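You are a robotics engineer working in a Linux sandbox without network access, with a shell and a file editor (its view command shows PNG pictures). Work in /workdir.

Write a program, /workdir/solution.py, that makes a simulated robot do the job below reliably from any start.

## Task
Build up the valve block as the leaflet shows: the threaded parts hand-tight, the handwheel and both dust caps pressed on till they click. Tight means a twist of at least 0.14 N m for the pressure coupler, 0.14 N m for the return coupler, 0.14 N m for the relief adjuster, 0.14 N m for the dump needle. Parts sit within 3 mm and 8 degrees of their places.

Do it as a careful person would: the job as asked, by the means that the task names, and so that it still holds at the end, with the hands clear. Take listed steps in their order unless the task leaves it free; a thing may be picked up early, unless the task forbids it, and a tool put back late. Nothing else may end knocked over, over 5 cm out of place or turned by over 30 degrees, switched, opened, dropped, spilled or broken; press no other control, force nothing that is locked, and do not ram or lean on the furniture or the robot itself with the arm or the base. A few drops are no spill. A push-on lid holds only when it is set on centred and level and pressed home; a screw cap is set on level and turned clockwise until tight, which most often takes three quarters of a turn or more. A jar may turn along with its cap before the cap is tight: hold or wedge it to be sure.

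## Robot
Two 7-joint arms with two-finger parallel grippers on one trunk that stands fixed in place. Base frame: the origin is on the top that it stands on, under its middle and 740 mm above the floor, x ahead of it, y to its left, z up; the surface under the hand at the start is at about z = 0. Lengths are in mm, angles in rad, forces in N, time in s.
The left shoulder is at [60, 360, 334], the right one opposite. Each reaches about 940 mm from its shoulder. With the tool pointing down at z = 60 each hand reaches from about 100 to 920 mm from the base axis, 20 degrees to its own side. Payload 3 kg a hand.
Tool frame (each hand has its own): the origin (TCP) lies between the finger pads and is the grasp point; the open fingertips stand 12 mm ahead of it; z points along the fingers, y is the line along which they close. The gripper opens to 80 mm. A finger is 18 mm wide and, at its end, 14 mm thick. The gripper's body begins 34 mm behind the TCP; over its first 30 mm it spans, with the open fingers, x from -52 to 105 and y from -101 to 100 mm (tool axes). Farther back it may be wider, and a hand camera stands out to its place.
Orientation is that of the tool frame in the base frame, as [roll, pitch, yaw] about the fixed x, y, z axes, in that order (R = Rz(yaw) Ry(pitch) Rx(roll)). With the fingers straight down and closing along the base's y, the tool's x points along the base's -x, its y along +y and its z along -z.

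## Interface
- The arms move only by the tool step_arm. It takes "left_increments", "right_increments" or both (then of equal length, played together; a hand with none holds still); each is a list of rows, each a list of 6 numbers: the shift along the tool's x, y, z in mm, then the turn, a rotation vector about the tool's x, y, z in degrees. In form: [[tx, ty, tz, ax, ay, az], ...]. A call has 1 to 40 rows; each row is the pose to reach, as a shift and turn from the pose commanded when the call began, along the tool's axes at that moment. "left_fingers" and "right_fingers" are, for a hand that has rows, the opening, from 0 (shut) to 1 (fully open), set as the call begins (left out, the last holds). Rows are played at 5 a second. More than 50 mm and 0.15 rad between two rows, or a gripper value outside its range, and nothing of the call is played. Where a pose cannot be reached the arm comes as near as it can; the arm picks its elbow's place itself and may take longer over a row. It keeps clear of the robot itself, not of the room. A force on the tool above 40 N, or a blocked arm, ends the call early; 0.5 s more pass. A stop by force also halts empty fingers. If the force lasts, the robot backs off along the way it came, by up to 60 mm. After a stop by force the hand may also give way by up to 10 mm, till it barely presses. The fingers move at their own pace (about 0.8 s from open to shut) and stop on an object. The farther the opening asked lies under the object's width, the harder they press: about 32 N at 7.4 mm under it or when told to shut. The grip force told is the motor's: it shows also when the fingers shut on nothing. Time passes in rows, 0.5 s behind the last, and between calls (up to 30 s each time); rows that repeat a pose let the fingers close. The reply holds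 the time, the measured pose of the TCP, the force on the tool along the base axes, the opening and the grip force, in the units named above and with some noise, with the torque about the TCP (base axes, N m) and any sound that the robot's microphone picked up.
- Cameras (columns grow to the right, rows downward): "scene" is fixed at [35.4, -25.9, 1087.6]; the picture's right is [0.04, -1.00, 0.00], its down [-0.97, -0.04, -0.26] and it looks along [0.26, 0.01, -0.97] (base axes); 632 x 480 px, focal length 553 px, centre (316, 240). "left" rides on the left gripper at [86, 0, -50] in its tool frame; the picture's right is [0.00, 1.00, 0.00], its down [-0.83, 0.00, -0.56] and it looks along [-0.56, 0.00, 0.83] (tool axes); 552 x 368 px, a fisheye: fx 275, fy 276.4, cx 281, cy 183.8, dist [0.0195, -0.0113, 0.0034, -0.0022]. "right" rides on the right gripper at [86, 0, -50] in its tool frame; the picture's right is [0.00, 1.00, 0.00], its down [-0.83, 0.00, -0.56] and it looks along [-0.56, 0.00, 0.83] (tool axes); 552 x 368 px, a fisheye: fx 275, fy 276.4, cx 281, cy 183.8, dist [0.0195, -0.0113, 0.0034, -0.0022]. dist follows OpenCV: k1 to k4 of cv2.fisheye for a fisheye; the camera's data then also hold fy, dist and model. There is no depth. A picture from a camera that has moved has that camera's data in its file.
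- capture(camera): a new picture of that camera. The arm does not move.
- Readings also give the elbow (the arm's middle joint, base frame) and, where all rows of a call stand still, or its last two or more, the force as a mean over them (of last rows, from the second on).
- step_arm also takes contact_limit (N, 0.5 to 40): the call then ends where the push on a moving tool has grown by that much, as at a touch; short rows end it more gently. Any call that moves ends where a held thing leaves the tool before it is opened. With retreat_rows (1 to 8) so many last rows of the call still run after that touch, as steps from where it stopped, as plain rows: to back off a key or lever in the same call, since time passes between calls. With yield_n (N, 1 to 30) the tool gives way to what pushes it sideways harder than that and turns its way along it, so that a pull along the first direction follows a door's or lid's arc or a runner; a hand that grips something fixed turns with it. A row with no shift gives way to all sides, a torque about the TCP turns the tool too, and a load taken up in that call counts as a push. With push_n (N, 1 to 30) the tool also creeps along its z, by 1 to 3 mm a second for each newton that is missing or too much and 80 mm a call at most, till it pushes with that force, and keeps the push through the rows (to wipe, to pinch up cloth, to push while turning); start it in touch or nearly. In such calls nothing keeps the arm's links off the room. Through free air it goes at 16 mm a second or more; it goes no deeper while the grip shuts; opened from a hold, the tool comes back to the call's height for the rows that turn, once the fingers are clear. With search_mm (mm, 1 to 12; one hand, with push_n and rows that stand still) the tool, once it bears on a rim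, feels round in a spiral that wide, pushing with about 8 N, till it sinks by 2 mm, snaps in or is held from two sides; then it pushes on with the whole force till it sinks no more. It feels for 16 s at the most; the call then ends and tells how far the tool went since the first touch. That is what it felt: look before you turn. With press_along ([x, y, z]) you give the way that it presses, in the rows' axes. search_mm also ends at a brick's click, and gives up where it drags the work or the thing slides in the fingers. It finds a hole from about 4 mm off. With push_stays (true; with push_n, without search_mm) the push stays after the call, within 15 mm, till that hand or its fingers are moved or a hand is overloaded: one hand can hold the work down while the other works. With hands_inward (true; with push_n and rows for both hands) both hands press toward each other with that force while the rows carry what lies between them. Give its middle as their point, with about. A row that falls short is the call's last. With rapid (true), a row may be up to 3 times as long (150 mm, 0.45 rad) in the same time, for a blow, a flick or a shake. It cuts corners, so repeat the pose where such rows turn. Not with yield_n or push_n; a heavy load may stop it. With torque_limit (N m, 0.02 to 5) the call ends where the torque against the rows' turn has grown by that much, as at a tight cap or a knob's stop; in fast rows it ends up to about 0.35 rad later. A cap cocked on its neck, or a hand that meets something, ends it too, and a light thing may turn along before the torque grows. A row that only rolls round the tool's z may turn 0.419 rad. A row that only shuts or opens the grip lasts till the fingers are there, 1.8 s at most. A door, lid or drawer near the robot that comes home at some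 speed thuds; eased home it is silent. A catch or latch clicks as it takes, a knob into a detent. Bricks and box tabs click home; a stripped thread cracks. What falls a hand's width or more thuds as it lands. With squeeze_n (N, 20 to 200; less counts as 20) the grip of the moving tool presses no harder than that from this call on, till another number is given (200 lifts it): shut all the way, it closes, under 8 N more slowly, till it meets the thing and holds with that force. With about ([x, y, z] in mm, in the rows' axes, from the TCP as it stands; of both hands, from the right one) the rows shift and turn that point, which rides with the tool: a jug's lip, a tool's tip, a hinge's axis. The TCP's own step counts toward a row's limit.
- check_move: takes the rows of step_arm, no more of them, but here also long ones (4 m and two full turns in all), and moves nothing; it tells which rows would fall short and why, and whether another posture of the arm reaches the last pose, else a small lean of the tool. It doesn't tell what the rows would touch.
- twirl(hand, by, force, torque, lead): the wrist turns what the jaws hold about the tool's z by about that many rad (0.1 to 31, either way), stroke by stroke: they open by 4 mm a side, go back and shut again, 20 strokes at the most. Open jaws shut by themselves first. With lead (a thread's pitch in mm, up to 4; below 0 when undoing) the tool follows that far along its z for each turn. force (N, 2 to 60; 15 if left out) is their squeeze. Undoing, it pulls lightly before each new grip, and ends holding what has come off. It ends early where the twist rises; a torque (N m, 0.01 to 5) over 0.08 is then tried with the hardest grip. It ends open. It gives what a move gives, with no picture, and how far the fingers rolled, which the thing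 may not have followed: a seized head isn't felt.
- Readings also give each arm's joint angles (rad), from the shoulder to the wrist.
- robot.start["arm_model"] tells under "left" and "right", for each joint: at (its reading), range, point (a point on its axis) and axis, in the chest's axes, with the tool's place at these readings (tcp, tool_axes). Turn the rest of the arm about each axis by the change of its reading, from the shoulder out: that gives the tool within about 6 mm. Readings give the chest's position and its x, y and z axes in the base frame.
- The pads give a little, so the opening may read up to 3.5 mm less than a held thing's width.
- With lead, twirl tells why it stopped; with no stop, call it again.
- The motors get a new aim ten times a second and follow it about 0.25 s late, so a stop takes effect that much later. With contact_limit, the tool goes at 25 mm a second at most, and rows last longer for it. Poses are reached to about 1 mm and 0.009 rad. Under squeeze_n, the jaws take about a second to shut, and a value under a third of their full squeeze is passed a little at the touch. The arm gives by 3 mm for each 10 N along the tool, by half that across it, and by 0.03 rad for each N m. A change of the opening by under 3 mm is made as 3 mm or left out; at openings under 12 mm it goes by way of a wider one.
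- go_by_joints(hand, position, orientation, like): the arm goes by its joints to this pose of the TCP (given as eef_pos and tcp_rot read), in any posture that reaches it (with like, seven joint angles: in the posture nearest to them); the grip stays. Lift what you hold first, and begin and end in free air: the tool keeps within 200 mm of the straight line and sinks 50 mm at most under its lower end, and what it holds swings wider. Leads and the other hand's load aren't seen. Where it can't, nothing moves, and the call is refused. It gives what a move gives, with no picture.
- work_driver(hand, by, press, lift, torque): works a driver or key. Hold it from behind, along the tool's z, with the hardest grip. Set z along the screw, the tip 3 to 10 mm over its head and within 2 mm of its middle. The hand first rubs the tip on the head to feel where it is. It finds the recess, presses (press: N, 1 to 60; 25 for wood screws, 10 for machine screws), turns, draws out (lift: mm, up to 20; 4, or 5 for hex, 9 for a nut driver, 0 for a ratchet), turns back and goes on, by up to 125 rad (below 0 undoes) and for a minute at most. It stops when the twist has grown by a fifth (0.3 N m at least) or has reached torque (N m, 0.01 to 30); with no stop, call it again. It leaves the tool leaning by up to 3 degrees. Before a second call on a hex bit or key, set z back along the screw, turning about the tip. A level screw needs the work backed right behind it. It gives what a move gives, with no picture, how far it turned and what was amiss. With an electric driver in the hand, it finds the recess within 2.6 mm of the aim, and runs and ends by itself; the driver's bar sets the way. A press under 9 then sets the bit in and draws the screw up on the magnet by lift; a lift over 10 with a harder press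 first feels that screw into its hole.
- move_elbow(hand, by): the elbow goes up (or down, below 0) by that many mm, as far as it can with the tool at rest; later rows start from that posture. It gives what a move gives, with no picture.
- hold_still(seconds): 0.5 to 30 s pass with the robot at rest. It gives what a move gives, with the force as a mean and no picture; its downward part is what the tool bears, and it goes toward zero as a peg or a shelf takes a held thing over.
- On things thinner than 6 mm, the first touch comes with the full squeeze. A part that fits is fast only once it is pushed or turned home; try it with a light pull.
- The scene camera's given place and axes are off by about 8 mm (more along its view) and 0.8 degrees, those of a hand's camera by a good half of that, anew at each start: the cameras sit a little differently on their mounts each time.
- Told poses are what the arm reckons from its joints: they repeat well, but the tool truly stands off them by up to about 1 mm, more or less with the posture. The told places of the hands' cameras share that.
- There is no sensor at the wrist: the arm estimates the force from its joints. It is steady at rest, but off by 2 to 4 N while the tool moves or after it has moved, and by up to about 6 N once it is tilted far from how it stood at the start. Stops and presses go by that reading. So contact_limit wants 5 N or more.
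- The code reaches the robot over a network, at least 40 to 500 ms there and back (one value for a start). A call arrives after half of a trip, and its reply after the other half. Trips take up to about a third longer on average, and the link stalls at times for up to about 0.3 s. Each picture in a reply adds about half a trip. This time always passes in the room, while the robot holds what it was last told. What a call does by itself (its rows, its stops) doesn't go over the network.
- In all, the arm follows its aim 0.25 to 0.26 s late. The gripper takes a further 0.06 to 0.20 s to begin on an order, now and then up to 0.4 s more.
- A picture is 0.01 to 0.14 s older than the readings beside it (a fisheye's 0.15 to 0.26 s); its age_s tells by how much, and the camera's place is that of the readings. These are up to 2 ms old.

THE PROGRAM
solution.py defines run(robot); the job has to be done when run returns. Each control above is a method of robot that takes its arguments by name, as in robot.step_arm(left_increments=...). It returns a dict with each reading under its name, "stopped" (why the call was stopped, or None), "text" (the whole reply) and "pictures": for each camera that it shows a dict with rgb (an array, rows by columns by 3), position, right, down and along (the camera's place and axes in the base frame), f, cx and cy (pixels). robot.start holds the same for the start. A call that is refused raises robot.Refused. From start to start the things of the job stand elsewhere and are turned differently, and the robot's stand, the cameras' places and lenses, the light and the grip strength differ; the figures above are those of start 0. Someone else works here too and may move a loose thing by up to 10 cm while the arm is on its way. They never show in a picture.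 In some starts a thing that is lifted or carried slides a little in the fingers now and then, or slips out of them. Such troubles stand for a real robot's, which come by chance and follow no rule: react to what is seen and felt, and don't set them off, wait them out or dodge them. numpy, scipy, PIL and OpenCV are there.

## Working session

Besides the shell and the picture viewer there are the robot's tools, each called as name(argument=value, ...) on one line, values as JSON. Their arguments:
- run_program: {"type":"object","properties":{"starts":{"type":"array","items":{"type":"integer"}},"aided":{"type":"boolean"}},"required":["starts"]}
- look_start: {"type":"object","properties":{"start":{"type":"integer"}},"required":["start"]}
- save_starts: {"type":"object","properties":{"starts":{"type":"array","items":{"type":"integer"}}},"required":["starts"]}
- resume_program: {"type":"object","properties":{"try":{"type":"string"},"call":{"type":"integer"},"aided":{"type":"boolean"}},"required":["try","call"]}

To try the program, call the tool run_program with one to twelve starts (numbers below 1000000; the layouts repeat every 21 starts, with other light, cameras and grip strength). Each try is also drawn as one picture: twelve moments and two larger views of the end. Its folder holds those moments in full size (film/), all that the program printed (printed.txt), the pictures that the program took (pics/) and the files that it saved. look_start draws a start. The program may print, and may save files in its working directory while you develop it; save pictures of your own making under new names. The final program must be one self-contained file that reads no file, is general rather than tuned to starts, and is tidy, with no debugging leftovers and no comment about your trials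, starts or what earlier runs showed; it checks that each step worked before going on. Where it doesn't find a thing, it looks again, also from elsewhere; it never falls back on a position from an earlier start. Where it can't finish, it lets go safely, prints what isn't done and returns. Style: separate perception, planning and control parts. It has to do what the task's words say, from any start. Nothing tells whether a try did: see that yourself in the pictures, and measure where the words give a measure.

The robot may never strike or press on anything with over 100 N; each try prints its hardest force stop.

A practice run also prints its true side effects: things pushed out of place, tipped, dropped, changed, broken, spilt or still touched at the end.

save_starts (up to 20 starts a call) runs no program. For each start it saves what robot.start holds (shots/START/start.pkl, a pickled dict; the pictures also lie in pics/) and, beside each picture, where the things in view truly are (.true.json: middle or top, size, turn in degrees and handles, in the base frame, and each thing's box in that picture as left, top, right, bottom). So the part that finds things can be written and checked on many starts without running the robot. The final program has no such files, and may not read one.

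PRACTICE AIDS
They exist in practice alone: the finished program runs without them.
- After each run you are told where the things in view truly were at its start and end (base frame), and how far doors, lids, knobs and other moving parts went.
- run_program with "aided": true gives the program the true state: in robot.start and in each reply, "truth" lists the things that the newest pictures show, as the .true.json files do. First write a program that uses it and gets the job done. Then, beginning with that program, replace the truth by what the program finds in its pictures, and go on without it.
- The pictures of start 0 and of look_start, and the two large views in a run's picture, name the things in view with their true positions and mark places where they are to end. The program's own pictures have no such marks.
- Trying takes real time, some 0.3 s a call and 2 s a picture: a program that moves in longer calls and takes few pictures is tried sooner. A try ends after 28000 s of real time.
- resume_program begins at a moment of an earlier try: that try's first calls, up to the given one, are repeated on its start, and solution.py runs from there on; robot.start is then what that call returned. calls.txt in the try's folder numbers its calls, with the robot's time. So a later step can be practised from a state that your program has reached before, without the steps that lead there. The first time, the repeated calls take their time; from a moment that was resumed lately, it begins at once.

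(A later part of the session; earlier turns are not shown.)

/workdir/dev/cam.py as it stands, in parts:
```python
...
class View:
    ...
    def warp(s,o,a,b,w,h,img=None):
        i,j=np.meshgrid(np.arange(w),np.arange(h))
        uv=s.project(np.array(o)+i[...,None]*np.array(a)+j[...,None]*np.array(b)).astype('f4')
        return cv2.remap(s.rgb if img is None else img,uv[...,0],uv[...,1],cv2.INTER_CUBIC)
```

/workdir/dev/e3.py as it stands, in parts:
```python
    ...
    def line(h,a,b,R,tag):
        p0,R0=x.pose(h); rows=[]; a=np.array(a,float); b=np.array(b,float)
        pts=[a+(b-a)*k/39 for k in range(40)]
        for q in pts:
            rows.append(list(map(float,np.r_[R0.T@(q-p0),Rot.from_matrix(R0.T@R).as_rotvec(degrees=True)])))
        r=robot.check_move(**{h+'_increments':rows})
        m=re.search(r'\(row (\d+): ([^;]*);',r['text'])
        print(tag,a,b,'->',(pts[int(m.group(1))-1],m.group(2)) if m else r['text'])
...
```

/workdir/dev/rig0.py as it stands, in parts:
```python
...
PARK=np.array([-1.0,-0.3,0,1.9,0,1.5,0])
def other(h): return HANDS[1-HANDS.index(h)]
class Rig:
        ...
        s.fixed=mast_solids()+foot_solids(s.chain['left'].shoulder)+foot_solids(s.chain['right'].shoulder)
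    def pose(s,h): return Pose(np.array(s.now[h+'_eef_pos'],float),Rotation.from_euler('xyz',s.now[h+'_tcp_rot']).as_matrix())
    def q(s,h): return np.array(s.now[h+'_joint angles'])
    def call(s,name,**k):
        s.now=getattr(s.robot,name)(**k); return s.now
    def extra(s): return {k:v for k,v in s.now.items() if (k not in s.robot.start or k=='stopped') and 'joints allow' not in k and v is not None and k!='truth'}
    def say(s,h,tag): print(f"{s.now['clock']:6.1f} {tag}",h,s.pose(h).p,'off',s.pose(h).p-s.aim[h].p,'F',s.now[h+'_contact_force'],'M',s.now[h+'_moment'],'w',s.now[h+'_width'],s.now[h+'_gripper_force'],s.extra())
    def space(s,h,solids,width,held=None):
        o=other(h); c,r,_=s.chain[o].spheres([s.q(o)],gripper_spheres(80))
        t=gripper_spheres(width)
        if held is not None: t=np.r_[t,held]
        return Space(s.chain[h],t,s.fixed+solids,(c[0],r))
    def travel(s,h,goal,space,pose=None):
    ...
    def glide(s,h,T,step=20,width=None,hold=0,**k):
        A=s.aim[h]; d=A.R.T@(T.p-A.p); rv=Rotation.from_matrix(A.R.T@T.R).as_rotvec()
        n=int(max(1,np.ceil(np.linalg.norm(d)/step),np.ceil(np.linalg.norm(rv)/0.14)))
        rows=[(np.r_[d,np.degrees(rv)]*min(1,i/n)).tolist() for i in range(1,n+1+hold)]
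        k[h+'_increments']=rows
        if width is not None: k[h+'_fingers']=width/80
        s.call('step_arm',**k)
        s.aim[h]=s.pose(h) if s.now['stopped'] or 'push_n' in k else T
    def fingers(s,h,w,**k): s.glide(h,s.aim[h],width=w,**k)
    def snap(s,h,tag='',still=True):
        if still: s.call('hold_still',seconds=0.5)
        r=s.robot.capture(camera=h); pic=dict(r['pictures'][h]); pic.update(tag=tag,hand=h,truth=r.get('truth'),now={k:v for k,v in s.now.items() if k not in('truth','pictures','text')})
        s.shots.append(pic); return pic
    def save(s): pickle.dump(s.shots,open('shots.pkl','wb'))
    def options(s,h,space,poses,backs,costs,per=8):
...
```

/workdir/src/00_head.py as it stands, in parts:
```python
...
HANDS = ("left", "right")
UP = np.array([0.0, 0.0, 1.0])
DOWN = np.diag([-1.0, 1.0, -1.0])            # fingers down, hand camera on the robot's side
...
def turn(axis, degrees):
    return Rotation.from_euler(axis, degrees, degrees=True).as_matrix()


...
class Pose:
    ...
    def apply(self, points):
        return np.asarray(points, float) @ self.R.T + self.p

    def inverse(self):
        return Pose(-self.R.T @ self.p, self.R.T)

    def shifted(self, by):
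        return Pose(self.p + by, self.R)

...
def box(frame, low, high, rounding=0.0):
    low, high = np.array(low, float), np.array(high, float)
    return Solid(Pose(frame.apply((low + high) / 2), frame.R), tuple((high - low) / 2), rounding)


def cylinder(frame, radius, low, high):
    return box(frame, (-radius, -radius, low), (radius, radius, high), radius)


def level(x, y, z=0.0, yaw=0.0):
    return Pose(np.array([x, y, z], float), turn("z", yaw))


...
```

View /workdir/runs/011_start0/film.png

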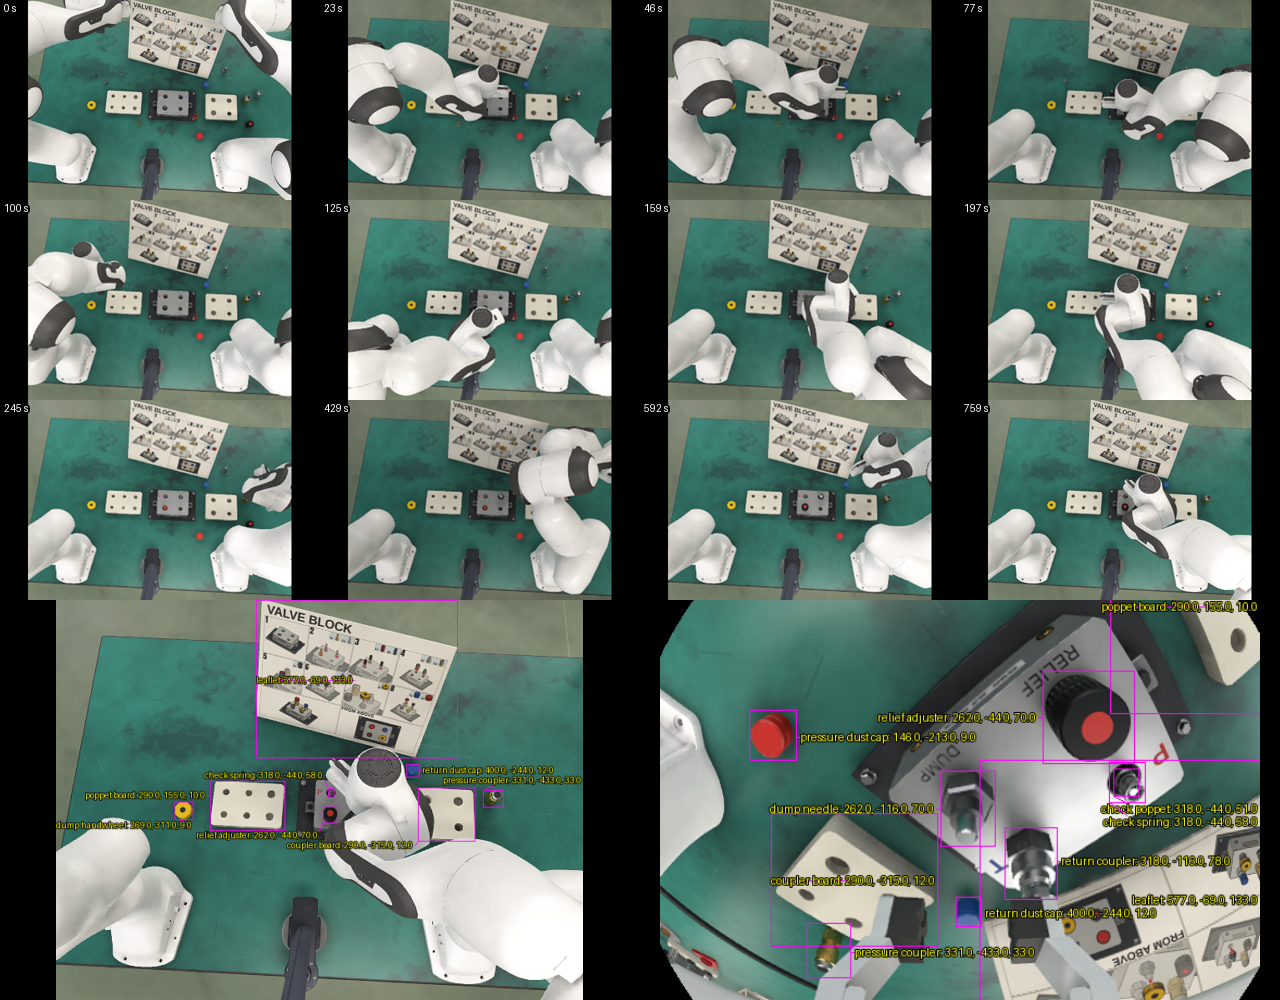

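```bash
cd /workdir && sed -e "s/'left_mean force': \[[^]]*\],\? \?//; s/'right_mean force': \[[^]]*\],\? \?//;" runs/011_start0/printed.txt | grep -E "twirl| 20[0-9]\.| 21[0-2]\." | cut -c1-520; grep -n -E "^ *(1[1-3][0-9]) " runs/011_start0/calls.txt | cut -c1-200 | head -40; head -3 runs/011_start0/calls.txt
```

```text
 201.9 pre right [ 330.7 -433.9  107.1] off [-0.3  0.1  0.1] F [2.2, 1.6, -2.1] M [-0.08, 0.22, 0.02] w 80.0 0.0 {}
 203.0 settled right [ 330.9 -433.6  107.2] off [-0.1  0.4  0.2] F [2.3, 1.7, -2.2] M [-0.08, 0.23, 0.02] w 80.0 0.2 {}
 205.8 at right [ 329.9 -434.    51.9] off [-1.1  0.  -0.1] F [-1.4, 0.5, -0.1] M [-0.04, -0.14, 0.0] w 48.0 0.1 {}
 206.9 settled right [ 330.4 -434.1   51.9] off [-0.6 -0.1 -0.1] F [-0.5, -0.8, 0.5] M [0.07, -0.03, 0.0] w 48.0 0.1 {}
 208.7 shut right [ 330.4 -434.    51.9] off [-0.6  0.  -0.1] F [-0.9, -0.6, 0.1] M [0.06, -0.09, 0.03] w 28.9 32.3 {}
 211.1 lifted right [ 330.5 -433.6  100.4] off [-0.1  0.  -0.2] F [0.1, -0.7, -1.1] M [0.06, 0.23, 0.03] w 0.0 21.9 {}
 223.8 twirl right [317.8 -44.2  87.1] off [-0.2 -0.2  0.1] F [1.8, 0.3, -0.3] M [-0.27, 0.33, -0.12] w 0.0 21.4 {'stopped': 'the jaws are shut, and hold nothing', 'fingers rolled': 0.0, 'strokes': 0}
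 227.1 twirl right [317.8 -44.2  87.1] off [0. 0. 0.] F [1.9, 0.4, -0.4] M [-0.28, 0.33, -0.13] w 0.0 22.3 {'stopped': 'the jaws are shut, and hold nothing', 'fingers rolled': 0.0, 'strokes': 0}
 230.3 twirl right [317.8 -44.2  87.1] off [0. 0. 0.] F [1.9, 0.2, -0.4] M [-0.25, 0.33, -0.13] w 0.0 22.1 {'stopped': 'the jaws are shut, and hold nothing', 'fingers rolled': 0.0, 'strokes': 0}
 307.4 twirl right [ 317.4 -116.1  101.2] off [-0.9  0.  -2.9] F [0.6, 0.0, 0.4] M [-0.02, 0.13, 0.16] w 36.3 0.0 {'fingers rolled': 12.008, 'strokes': 5}
 359.8 twirl right [ 317.6 -116.2   97.7] off [ 0.2 -0.1 -3.5] F [0.0, -0.4, -0.5] M [0.02, 0.12, 0.09] w 37.4 0.1 {'fingers rolled': 12.008, 'strokes': 6}
 386.7 twirl right [ 317.6 -116.2   97.3] off [ 0.   0.  -0.4] F [2.5, 0.6, -0.5] M [-0.24, 0.16, -0.02] w 36.3 0.0 {'stopped': 'the twist at the wrist rose to the torque asked for', 'fingers rolled': 2.531, 'strokes': 4}
 402.1 at right [ 211.6 -445.7   33.2] off [-0.4  0.3  0.2] F [2.7, -0.4, 1.0] M [-0.14, 0.08, 0.11] w 49.9 0.0 {}
 403.2 settled right [ 211.6 -445.7   33.1] off [-0.4  0.3  0.1] F [2.7, -0.4, 0.7] M [-0.14, 0.1, 0.11] w 49.9 0.1 {}
 404.9 shut right [ 211.6 -445.7   33.1] off [-0.4  0.3  0.1] F [2.7, -0.4, 0.8] M [-0.13, 0.07, 0.11] w 31.3 32.3 {}
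 507.1 twirl right [260.2 -44.6  85.9] off [-1.5 -0.1 -3.3] F [0.9, 1.5, 0.3] M [-0.11, 0.37, 0.05] w 48.1 0.0 {'fingers rolled': 12.008, 'strokes': 6}
 561.2 twirl right [260.4 -44.4  83.4] off [ 0.2  0.2 -2.5] F [0.0, -0.6, -2.2] M [-0.04, -0.08, -0.11] w 48.1 0.1 {'fingers rolled': 12.008, 'strokes': 6}
 578.1 twirl right [261.8 -44.4  82.9] off [ 1.4  0.  -0.5] F [0.6, -0.3, -1.9] M [-0.19, 0.17, -0.1] w 48.1 0.0 {'stopped': 'the twist at the wrist rose to the torque asked for', 'fingers rolled': 1.117, 'strokes': 3}
 657.6 twirl right [ 261.9 -116.    89.3] off [-0.1  0.3 -2.6] F [0.7, 0.2, -0.5] M [0.17, 0.19, 0.02] w 36.4 0.0 {'fingers rolled': 12.008, 'strokes': 6}
 711.3 twirl right [ 261.5 -116.    87.4] off [-0.4  0.  -1.9] F [1.3, 0.3, -1.0] M [-0.21, 0.08, -0.03] w 37.4 0.1 {'fingers rolled': 12.008, 'strokes': 6}
 753.5 twirl right [ 260.4 -114.9   88.3] off [-1.1  1.1  0.9] F [-0.6, -2.0, 3.4] M [-0.15, 0.09, -0.09] w 15.4 16.5 {'stopped': 'the force on the tool passed its limit at 40 N (the readings are from after the stop); the commanded pose is now the measured one', 'stops so far': '1, the hardest at 40 N', 'fingers rolled': 11.153, 'strokes': 4}
110:110 135.9 s step_arm
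111:111 137.3 s step_arm
112:112 138.8 s step_arm
113:113 139.9 s hold_still
114:114 140.0 s capture
115:115 142.6 s go_by_joints
116:116 145.1 s go_by_joints
117:117 146.7 s step_arm
118:118 150.0 s go_by_joints
119:119 151.1 s hold_still
120:120 151.1 s capture
121:121 152.3 s step_arm
122:122 153.9 s step_arm
123:123 154.9 s hold_still
124:124 155.0 s capture
125:125 156.6 s step_arm
126:126 158.2 s step_arm
127:127 159.3 s hold_still
128:128 159.3 s capture
129:129 161.7 s go_by_joints
130:130 163.9 s go_by_joints
131:131 165.1 s step_arm
132:132 166.1 s hold_still
133:133 166.2 s capture
134:134 167.8 s step_arm
135:135 169.2 s step_arm
136:136 170.7 s step_arm
137:137 171.8 s hold_still
138:138 171.8 s capture
139:139 173.3 s step_arm
1 2.5 s go_by_joints
2 3.7 s step_arm
3 5.5 s go_by_joints
```

```bash
cd /workdir && cat > sheet.py <<'E'
import pickle,sys,cv2,numpy as np
S=pickle.load(open(sys.argv[1],'rb'))
if len(sys.argv)==2:
    print([(i,s['tag']) for i,s in enumerate(S)]); sys.exit()
ims=[]
for i in map(int,sys.argv[2:]):
    im=np.ascontiguousarray(S[i]['rgb'][::-1,::-1,::-1]); cv2.putText(im,f"{i} {S[i]['tag']}",(5,15),0,0.5,(0,255,255),1); ims.append(im)
while len(ims)%3: ims.append(ims[0]*0)
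cv2.imwrite('v/a.png',np.vstack([np.hstack(ims[i:i+3]) for i in range(0,len(ims),3)]))
E
python sheet.py runs/011_start0/shots.pkl
```

```text
[(0, 'pre check poppet'), (1, 'at check poppet'), (2, 'held check poppet'), (3, 'over check poppet'), (4, 'left check poppet'), (5, 'pre check poppet'), (6, 'at check poppet'), (7, 'held check poppet'), (8, 'over check poppet'), (9, 'left check poppet'), (10, 'pre relief poppet'), (11, 'at relief poppet'), (12, 'held relief poppet'), (13, 'over relief poppet'), (14, 'left relief poppet'), (15, 'pre check spring'), (16, 'at check spring'), (17, 'held check spring'), (18, 'over check spring'), (19, 'left check spring'), (20, 'pre check spring'), (21, 'at check spring'), (22, 'held check spring'), (23, 'over check spring'), (24, 'left check spring'), (25, 'pre relief spring'), (26, 'at relief spring'), (27, 'held relief spring'), (28, 'over relief spring'), (29, 'left relief spring'), (30, 'pre relief spring'), (31, 'at relief spring'), (32, 'held relief spring'), (33, 'over relief spring'), (34, 'left relief spring'), (35, 'pre pressure coupler'), (36, 'at pressure coupler'), (37, 'held pressure coupler'), (38, 'over pressure coupler'), (39, 'in pressure coupler'), (40, 'tw pressure coupler'), (41, 'tw pressure coupler'), (42, 'tw pressure coupler'), (43, 'left pressure coupler'), (44, 'pre return coupler'), (45, 'at return coupler'), (46, 'held return coupler'), (47, 'over return coupler'), (48, 'in return coupler'), (49, 'tw return coupler'), (50, 'tw return coupler'), (51, 'tw return coupler'), (52, 'left return coupler'), (53, 'pre relief adjuster'), (54, 'at relief adjuster'), (55, 'held relief adjuster'), (56, 'over relief adjuster'), (57, 'left relief adjuster'), (58, 'pre relief adjuster'), (59, 'at relief adjuster'), (60,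 'held relief adjuster'), (61, 'over relief adjuster'), (62, 'in relief adjuster'), (63, 'tw relief adjuster'), (64, 'tw relief adjuster'), (65, 'tw relief adjuster'), (66, 'left relief adjuster'), (67, 'pre dump needle'), (68, 'at dump needle'), (69, 'held dump needle'), (70, 'over dump needle'), (71, 'in dump needle'), (72, 'tw dump needle'), (73, 'tw dump needle'), (74, 'tw dump needle'), (75, 'left dump needle')]
```

```bash
cd /workdir && python sheet.py runs/011_start0/shots.pkl 35 36 37 44 45 46 67 68 69 71 74 75
```

```text
(no output)
```

View /workdir/v/a.png

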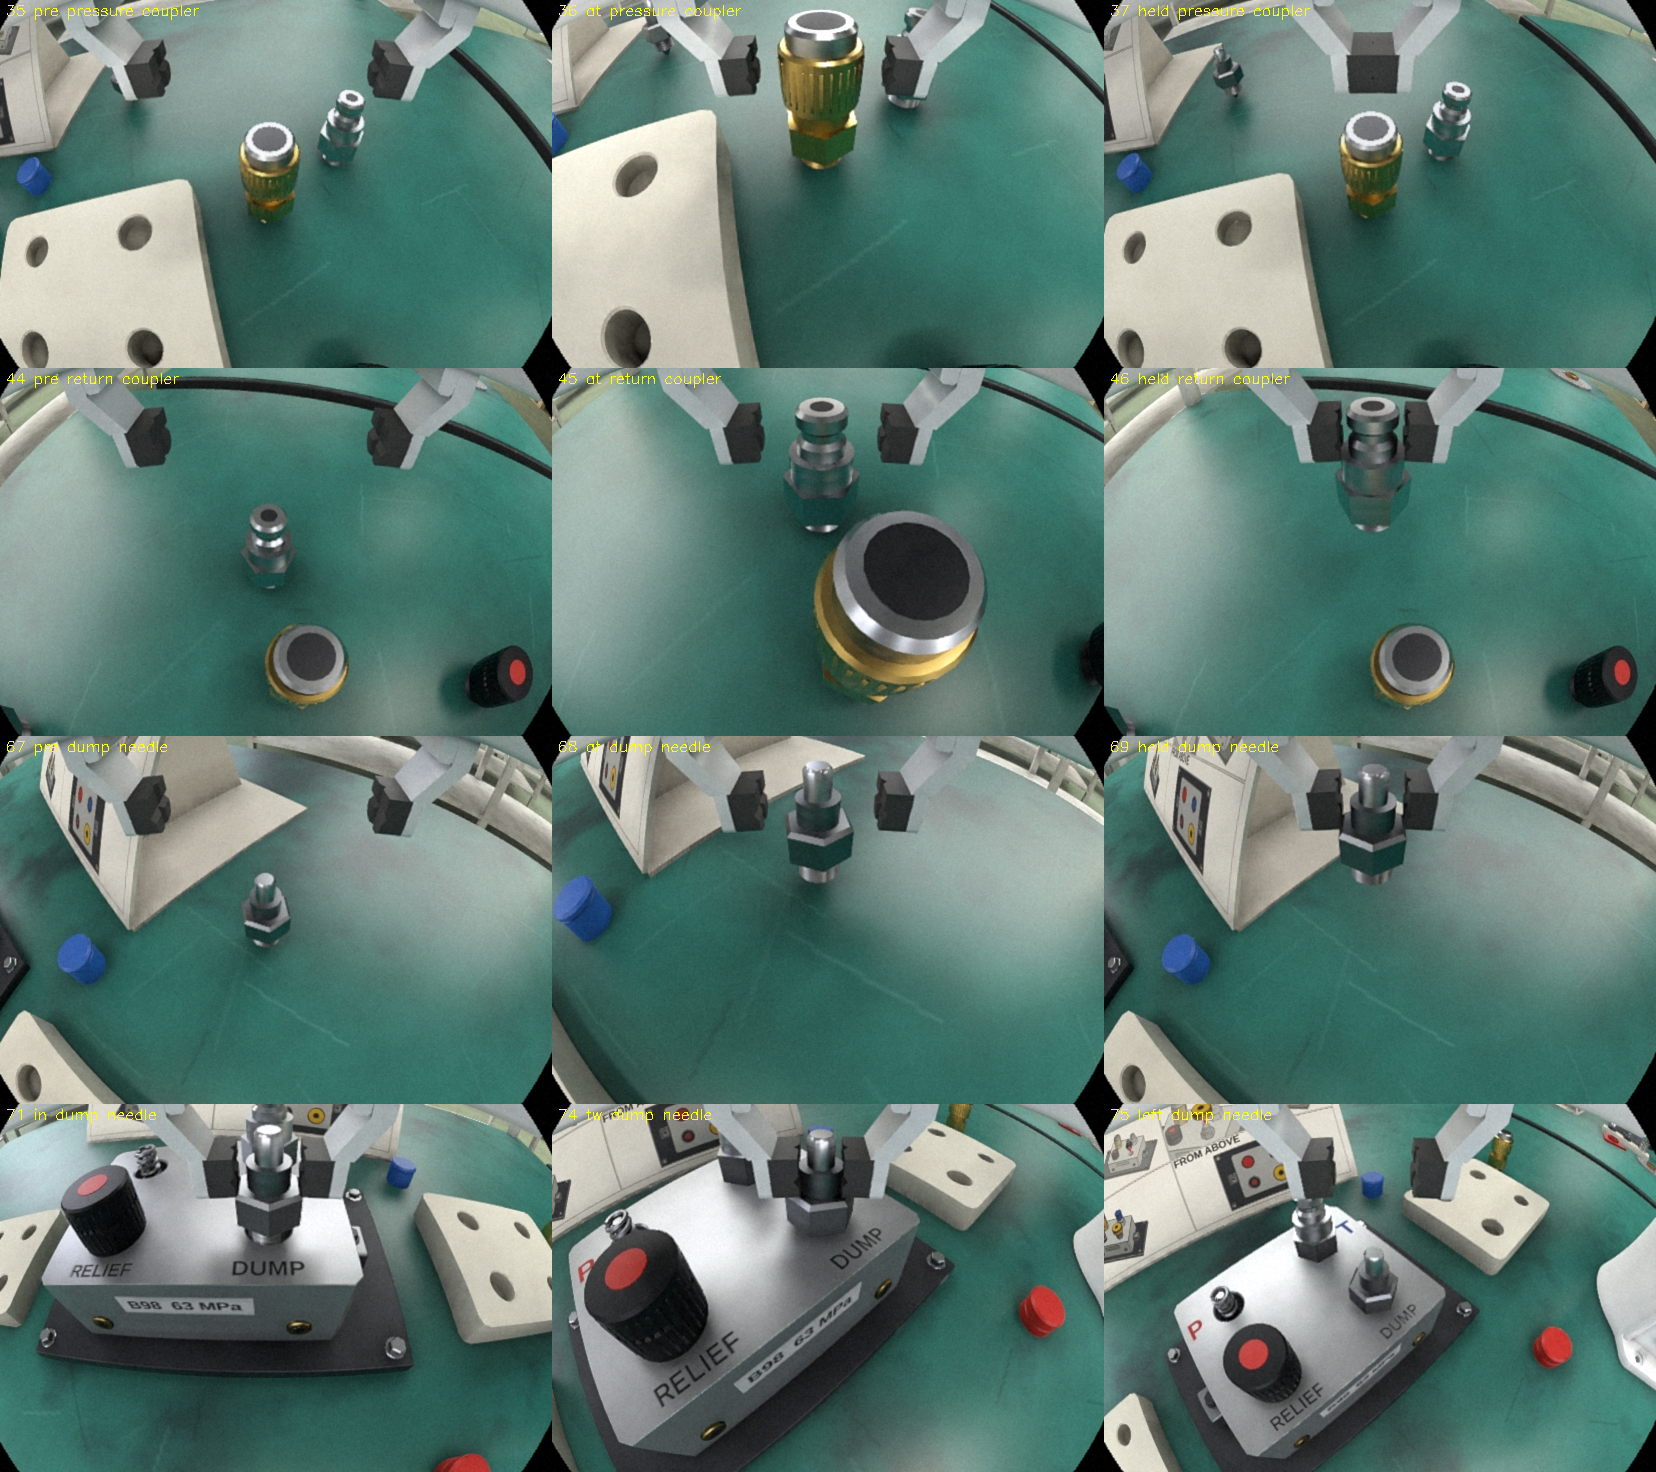

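```bash
cd /workdir && cat > prof.py <<'E'
import pickle,sys,cv2,numpy as np
sys.path.insert(0,'dev'); from cam import *
S=pickle.load(open('runs/011_start0/shots.pkl','rb'))
ims=[]
for i,name in ((1,'check poppet'),(11,'relief poppet'),(16,'check spring'),(31,'relief spring'),(36,'pressure coupler'),(45,'return coupler'),(59,'relief adjuster'),(68,'dump needle')):
    s=S[i]; v=View(s); tcp=np.array(s['now'][s['hand']+'_eef_pos'])
    t=min([t for t in s['truth'] if t['name']==name],key=lambda t:np.linalg.norm(np.array(t['centre'])-tcp))
    c=np.array([*t['centre'][:2],0.]); d=c-v.p; d[2]=0; d/=np.linalg.norm(d); a=np.cross(d,[0,0,1])
    k=9
    im=v.warp(c-a*22+[0,0,76],a/k,np.array([0,0,-1/k]),44*k,88*k)[...,::-1].copy()
    for z in range(0,76,10): cv2.line(im,(0,(76-z)*k),(14,(76-z)*k),(0,255,255),1); cv2.putText(im,str(z),(15,(76-z)*k+4),0,0.4,(0,255,255),1)
    for x in range(-20,21,5): cv2.line(im,((22+x)*k,0),((22+x)*k,10),(0,255,255),1)
    print(name,t,v.p-c)
    ims.append(im)
cv2.imwrite('v/a.png',np.vstack([np.hstack(ims[:4]),np.hstack(ims[4:])]))
E
python prof.py
```

```text
check poppet {'name': 'check poppet', 'centre': [424.0, 314.0, 21.0], 'size': [14.0, 14.0, 42.0], 'yaw': -2.0, 'tilt': 0, 'foot_top_z': [0.0, 42.0]} [-85.  -21.8  89.2]
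relief poppet {'name': 'relief poppet', 'centre': [190.0, 76.0, 21.0], 'size': [17.0, 17.0, 42.0], 'yaw': 13.0, 'tilt': 0, 'foot_top_z': [0.0, 42.0]} [  0.1 -86.2  89. ]
check spring {'name': 'check spring', 'centre': [391.0, 259.0, 16.0], 'size': [14.0, 14.0, 32.0], 'yaw': 79.0, 'tilt': 0, 'foot_top_z': [0.0, 32.0]} [-84.5 -21.7  78.7]
relief spring {'name': 'relief spring', 'centre': [450.0, -520.0, 16.0], 'size': [17.0, 17.0, 32.0], 'yaw': -22.0, 'tilt': 0, 'foot_top_z': [0.0, 32.0]} [-82.2  22.5  79.4]
pressure coupler {'name': 'pressure coupler', 'centre': [331.0, -434.0, 33.0], 'size': [30.0, 31.0, 66.0], 'yaw': -158.0, 'tilt': 0, 'foot_top_z': [0.0, 66.0]} [-83.7  22.3 102.6]
return coupler {'name': 'return coupler', 'centre': [362.0, -494.0, 28.0], 'size': [27.0, 31.0, 56.0], 'yaw': 168.0, 'tilt': 0, 'foot_top_z': [0.0, 56.0]} [-21.9  83.5  99.4]
relief adjuster {'name': 'relief adjuster', 'centre': [450.0, -520.0, 19.0], 'size': [32.0, 32.0, 38.0], 'yaw': 41.0, 'tilt': 0, 'foot_top_z': [0.0, 38.0]} [-74.5  43.2  83.6]
dump needle {'name': 'dump needle', 'centre': [480.0, -335.0, 28.0], 'size': [24.0, 28.0, 56.0], 'yaw': -171.0, 'tilt': 0, 'foot_top_z': [0.0, 56.0]} [-74.2 -42.9  95.8]
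```

View /workdir/v/a.png

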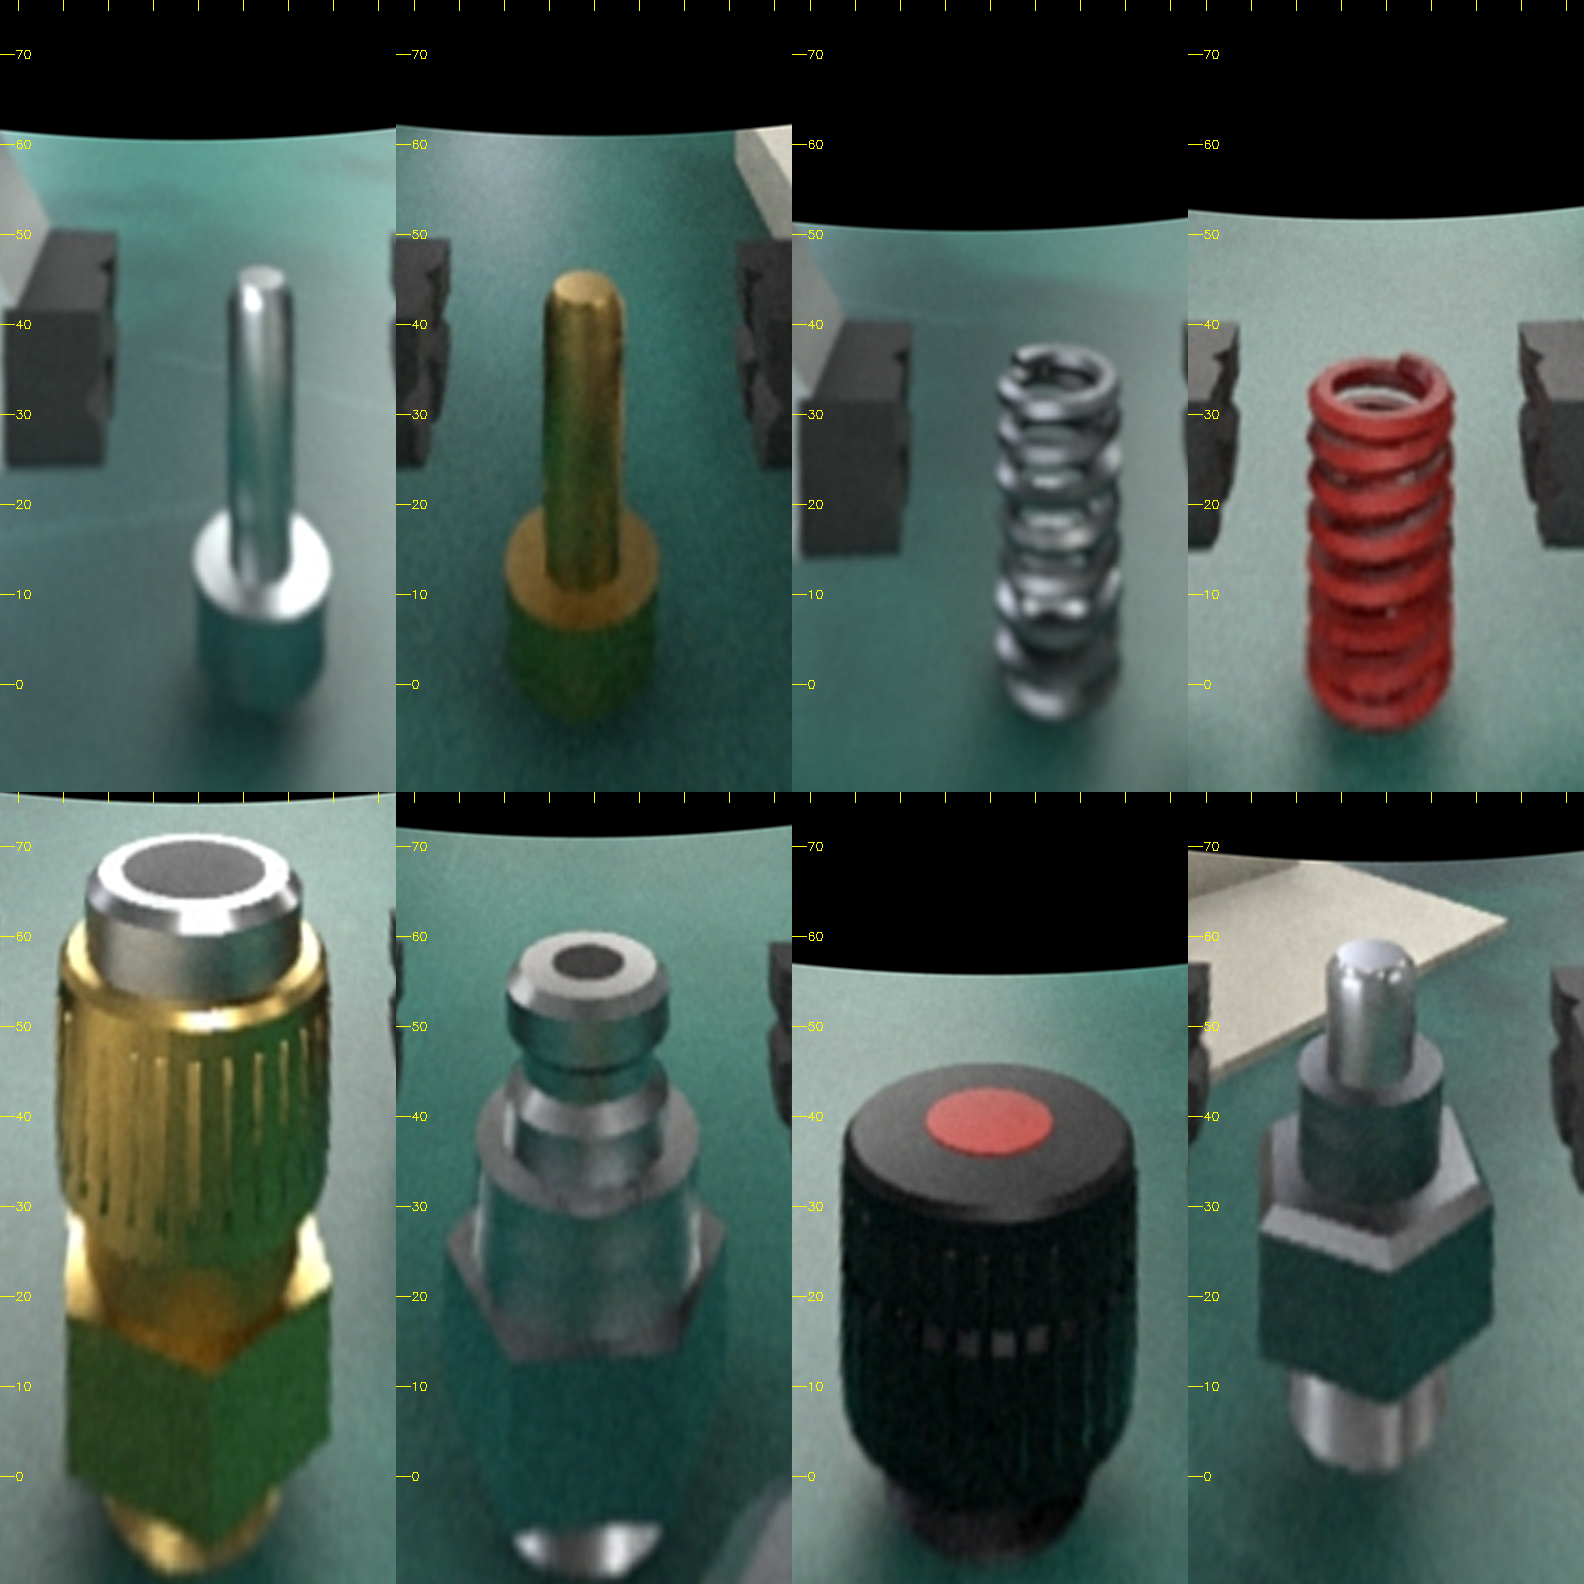

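```bash
cd /workdir && df -h . | tail -1 && tail -4 runs/011_start0/calls.txt && ls runs/011_start0/pics | head -5 && python - <<'E'
import pickle,numpy as np
S=pickle.load(open('runs/011_start0/shots.pkl','rb'))
for i in (48,49,50,51,62,63,64,65,71,72,73,74):
    n=S[i]['now']; print(i,S[i]['tag'],n['right_tcp_rot'],n['right_joint angles'][6],[v for k,v in n.items() if 'right joints allow' in k])
E
cat > dev/e8.py <<'E'
def run(robot):
    st=pickle.load(open('/workdir/shots/0/start.pkl','rb'))
    robot.start={**st,**robot.start}
    g=Rig(robot); g.call('hold_still',seconds=0.5); g.aim={h:g.pose(h) for h in HANDS}
    try: job(g,robot)
    finally: g.save()
def job(g,robot):
    bc=np.array([290,-80.])
    fixed=[box(level(*bc),(-55,-70,0),(55,70,60)),box(level(*bc),(-70,-115,0),(70,115,10)),box(level(*bc),(-13,-92,0),(13,92,33)),box(level(bc[0],bc[1]+235),(-55,-85,0),(55,85,20)),box(level(bc[0],bc[1]-235),(-62,-75,0),(62,75,24))]
    F=level(577,-69,0,-13)@Pose(np.array([-96.,0,0]),turn('y',27))
    fixed.append(box(F,(0,-212,0),(120,212,300)))
    P={n:dict(name=n,p=np.array(p,float),r=r,h=h,g=gz) for n,p,r,h,gz in (('pressure coupler',(331,-433,0),15,66,54),('return coupler',(318,-116,50),12,56,0),('relief adjuster',(262,-44,51),16,38,0),('dump needle',(262,-116,42),9,56,0),('pressure dust cap',(146,-213,0),15,18,15),('return dust cap',(400,-244,0),12.5,23,19),('dump handwheel',(269,311,0),20,17,15))}
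    def solids(*ex): return fixed+[cylinder(level(*y['p']),y['r'],0,y['h']) for y in P.values() if y['name'] not in ex]
    def park(h):
        if np.abs(g.q(h)-PARK).max()>0.1: g.travel(h,PARK,g.space(h,solids(),80))
    def truth(h,tag,name): print('   truth',[ (t['centre'],t['tilt'],t['yaw']) for t in g.snap(h,tag+' '+name)['truth'] if t['name']==name])
    def pick(x,h,pitches=(0,)):
        park(other(h)); w=2*x['r']+18
        sp=g.space(h,solids(x['name']),w)
        Y=[(y,pt) for y in range(-180,180,15) for pt in pitches]
        poses=[Pose(x['p']+UP*x['g'],turn('z',y)@turn('y',pt)@DOWN) for y,pt in Y]
        _,_,i,q2,q=g.options(h,sp,poses,[-55*t.z for t in poses],[abs(pt)/15 for y,pt in Y])[0]
        G=poses[i]; print('pick',x['name'],Y[i],q2,q)
        g.fingers(h,80); g.travel(h,q2,g.space(h,solids(),80),G.shifted(-55*G.z)); g.snap(h,'pre '+x['name'])
        g.fingers(h,w); g.glide(h,G,12); g.snap(h,'at '+x['name'])
        g.fingers(h,0,hold=3); g.say(h,'shut'); g.glide(h,G.shifted(-55*G.z),12); g.say(h,'lifted'); g.snap(h,'held '+x['name'])
        x['in']=G.inverse()@level(*x['p']); x['pitch']=Y[i][1]
    def bring(x,h,foot,yaws=range(-180,180,15)):
        held=np.c_[x['in'].apply(np.linspace((0,0,x['r']*.8),(0,0,x['h']-x['r']*.8),3)),np.full(3,x['r'])]
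        sp=g.space(h,solids(x['name']),2*x['r'],held)
        poses=[Pose(foot+UP*(x['g']+20),turn('z',y)@turn('y',x['pitch'])@DOWN) for y in yaws]
        _,_,i,q2,q=g.options(h,sp,poses,[20*UP for t in poses],[abs(y)/90 for y in yaws])[0]
        g.travel(h,q2,sp,poses[i].shifted(20*UP)); G=poses[i].shifted(-20*UP)
        g.glide(h,G.shifted(14*UP),8); g.snap(h,'over '+x['name']); g.say(h,'over'); return G
    def leave(x,h,p):
        g.fingers(h,max(g.now[h+'_width']+10,18),hold=2); g.glide(h,g.aim[h].shifted(-60*g.aim[h].z),12); x['p']=np.array(p); truth(h,'left',x['name'])
    h='right'
    # needle by its collar, single strokes
    G=Pose(np.array([262,-116,90.]),turn('z',35)@DOWN); g.glide(h,G.shifted(55*UP),width=26); g.glide(h,G,8,contact_limit=8); g.say(h,'needle'); g.snap(h,'needle')
    for k in range(4):
        g.call('twirl',hand=h,by=1.3,force=25,torque=0.22,lead=1.5); g.say(h,'twirl'); print(g.now[h+'_tcp_rot']); g.aim[h]=g.pose(h); truth(h,'tw','dump needle')
        if g.now['stopped']: break
        g.glide(h,Pose(np.r_[G.p[:2],g.aim[h].p[2]],G.R))
    leave(P['dump needle'],h,(262,-116,42))
    x=P['pressure coupler']; pick(x,h); G=bring(x,h,np.array([318,-44,60.]),[45,30,60]); g.glide(h,G.shifted(-25*UP),3,contact_limit=7); g.say(h,'in'); g.snap(h,'in')
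    for k,by in enumerate((1.6,2,2.5,3,3,3,3,3,3,3,3,3)):
        g.call('twirl',hand=h,by=by,force=25,torque=0.22,lead=1.5); g.say(h,f'twirl {by}'); print(g.now[h+'_tcp_rot']); g.aim[h]=g.pose(h); truth(h,'tw',x['name'])
        if g.now['stopped']: break
        g.glide(h,Pose(np.r_[G.p[:2],g.aim[h].p[2]],G.R))
    leave(x,h,(318,-44,50))
    for n,h,top,ys in (('dump handwheel','left',(262,-116,98.),(-15,0,15)),('pressure dust cap','right',(318,-44,116.),(-15,0,15)),('return dust cap','right',(318,-116,106.),(-15,0,15))):
        x=P[n]; pick(x,h,(0,15,-15,30)); G=bring(x,h,np.array(top),ys)
        g.glide(h,G.shifted(-25*UP),3,contact_limit=5); g.say(h,'touch'); truth(h,'touch',n)
        for f in (10,16,22,28):
            g.glide(h,g.aim[h],hold=9,push_n=f,press_along=(g.aim[h].R.T@-UP).tolist()); g.say(h,f'push {f}')
            if 'click' in g.now['text']: print(g.now['text']); break
        leave(x,h,np.array(top)-[0,0,12])
    g.snap(h,'end'); print(g.shots[-1]['truth'])
E
sed -i "s/and 'joints allow' not in k and/and 'joints allow' not in k and 'mean force' not in k and 'stopped in' not in k and/" dev/rig0.py
cat src/00_head.py src/40_kin.py dev/rig0.py dev/e8.py > solution.py
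```

```text
/dev/vda        252G  1.7G   80G   2% /
315 756.5 s step_arm
316 758.0 s step_arm
317 759.1 s hold_still
318 759.2 s capture
000_left.json
000_left.png
000_right.json
000_right.png
000_scene.json
48 in return coupler [-3.142, 0.0, 3.14] 0.707 []
49 tw return coupler [3.14, -0.007, -2.583] 0.173 []
50 tw return coupler [3.124, -0.002, -2.016] -0.422 []
51 tw return coupler [3.13, -0.004, -1.639] -0.768 []
62 in relief adjuster [3.14, 0.0, 3.14] 0.152 []
63 tw relief adjuster [3.138, -0.006, -2.581] -0.236 []
64 tw relief adjuster [3.129, 0.0, -2.016] -0.719 []
65 tw relief adjuster [-3.138, -0.016, 2.808] 0.543 []
71 in dump needle [-3.142, 0.0, -3.14] 0.244 []
72 tw dump needle [-3.136, 0.002, -2.597] 0.147 []
73 tw dump needle [-3.135, -0.009, -2.026] -0.365 []
74 tw dump needle [-3.135, 0.014, 2.389] 1.478 []
```

resume_program(try="011_start0", call=317, aided=true)

```text
start 0: the program ran to its end; ended at 1023 s after 187 calls; force stops 3, the hardest at 40 N; side effects: none; picture: runs/012_start0/film.png
truly, at the start (base frame, mm): check poppet middle [424.0, 314.0, 21.0], turned -2.0 degrees; check spring middle [391.0, 259.0, 16.0], turned 79.0 degrees; check poppet middle [437.0, 181.0, 21.0], turned 113.0 degrees; check spring middle [161.0, -33.0, 16.0], turned -72.0 degrees; relief poppet middle [190.0, 76.0, 21.0], turned 13.0 degrees; relief spring middle [235.0, -189.0, 26.0], turned 8.0 degrees; pressure coupler middle [331.0, -434.0, 33.0], turned -158.0 degrees; return coupler middle [362.0, -494.0, 28.0], turned 168.0 degrees; relief adjuster middle [212.0, -446.0, 19.0], turned 11.0 degrees; dump needle middle [480.0, -335.0, 28.0], turned -171.0 degrees; pressure dust cap middle [146.0, -213.0, 9.0], turned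 122.0 degrees; return dust cap middle [400.0, -244.0, 12.0], turned -155.0 degrees; dump handwheel middle [269.0, 311.0, 9.0], turned -121.0 degrees; leaflet middle [577.0, -69.0, 133.0], turned -103.0 degrees; poppet board middle [290.0, 155.0, 10.0], turned -90.0 degrees; coupler board middle [290.0, -315.0, 12.0], turned -90.0 degrees
truly, at the end (base frame, mm): check poppet middle [318.0, -44.0, 51.0], turned -16.0 degrees; check spring middle [318.0, -44.0, 58.0], turned 78.0 degrees; pressure coupler middle [411.0, -107.0, 15.0], turned -89.0 degrees; return coupler middle [318.0, -116.0, 78.0], turned -124.0 degrees; relief adjuster middle [262.0, -44.0, 70.0], turned 81.0 degrees; pressure dust cap middle [320.0, -43.0, 75.0], turned 107.0 degrees; return dust cap middle [318.0, -116.0, 100.0], turned -126.0 degrees; dump handwheel middle [262.0, -116.0, 95.0], turned -106.0 degrees; coupler board middle [290.0, -315.0, 12.0], turned -90.0 degrees; leaflet middle [577.0, -69.0, 133.0], turned -103.0 degrees; poppet board middle [290.0, 155.0, 10.0], turned -90.0 degrees
.8] off [0. 0. 0.] F [-9.4, -5.1, 23.3] M [-0.1, 0.28, 0.04] w 24.1 31.9 {}
1017.1 push 28 right [ 318.4 -116.1  106.3] off [0. 0. 0.] F [-10.6, -5.9, 27.0] M [-0.14, 0.25, 0.04] w 24.1 31.7 {}
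   truth [([318.0, -116.0, 100.0], 0, -126.0)]
[{'name': 'check poppet', 'centre': [318.0, -44.0, 51.0], 'size': [14.0, 14.0, 42.0], 'yaw': -16.0, 'tilt': 0, 'foot_top_z': [30.0, 72.0]}, {'name': 'check spring', 'centre': [318.0, -44.0, 58.0], 'size': [14.0, 14.0, 32.0], 'yaw': 78.0, 'tilt': 0, 'foot_top_z': [42.0, 74.0]}, {'name': 'check poppet', 'centre': [318.0, -116.0, 51.0], 'size': [14.0, 14.0, 42.0], 'yaw': 84.0, 'tilt': 0, 'foot_top_z': [30.0, 72.0]}, {'name': 'check spring', 'centre': [318.0, -116.0, 58.0], 'size': [14.0, 14.0, 32.0], 'yaw': 61.0, 'tilt': 0, 'foot_top_z': [42.0, 74.0]}, {'name': 'relief poppet', 'centre': [262.0, -44.0, 51.0], 'size': [17.0, 17.0, 42.0], 'yaw': -78.0, 'tilt': 0, 'foot_top_z': [30.0, 72.0]}, {'name': 'relief spring', 'centre': [262.0, -44.0, 58.0], 'size': [17.0, 17.0, 32.0], 'yaw': -8.0, 'tilt': 0, 'foot_top_z': [42.0, 74.0]}, {'name': 'pressure coupler', 'centre': [411.0, -107.0, 15.0], 'size': [30.0, 31.0, 66.0], 'yaw': -89.0, 'tilt': 90, 'foot_top_z': [-7.0, 36.0]}, {'name': 'return coupler', 'centre': [318.0, -116.0, 78.0], 'size': [27.0, 31.0, 56.0], 'yaw': -124.0, 'tilt': 0, 'foot_top_z': [51.0, 106.0]}, {'name': 'relief adjuster', 'centre': [262.0, -44.0, 70.0], 'size': [32.0, 32.0, 38.0], 'yaw': 81.0, 'tilt': 0, 'foot_top_z': [51.0, 88.0]}, {'name': 'dump needle', 'centre': [262.0, -116.0, 70.0], 'size': [24.0, 28.0, 56.0], 'yaw': 150.0, 'tilt': 0, 'foot_top_z': [42.0, 98.0]}, {'name': 'pressure dust cap', 'centre': [320.0, -43.0, 75.0], 'size': [30.0, 30.0, 18.0], 'yaw': 107.0, 'tilt': 0, 'foot_top_z': [66.0, 84.0]}, {'name': 'return dust cap', 'centre': [318.0, -116.0, 100.0], 'size': [25.0, 25.0, 23.0], 'yaw': -126.0, 'tilt': 0, 'foot_top_z': [88.0, 111.0]}, {'name': 'dump handwheel', 'centre': [262.0, -116.0, 95.0],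 'size': [40.0, 40.0, 17.0], 'yaw': -106.0, 'tilt': 0, 'foot_top_z': [86.0, 103.0]}, {'name': 'coupler board', 'centre': [290.0, -315.0, 12.0], 'size': [150.0, 124.0, 24.0], 'yaw': -90.0, 'tilt': 0, 'foot_top_z': [0.0, 24.0]}, {'name': 'leaflet', 'centre': [577.0, -69.0, 133.0], 'size': [420.0, 193.0, 265.0], 'yaw': -103.0, 'tilt': 0, 'foot_top_z': [0.0, 265.0]}, {'name': 'poppet board', 'centre': [290.0, 155.0, 10.0], 'size': [170.0, 110.0, 20.0], 'yaw': -90.0, 'tilt': 0, 'foot_top_z': [0.0, 20.0]}]
```

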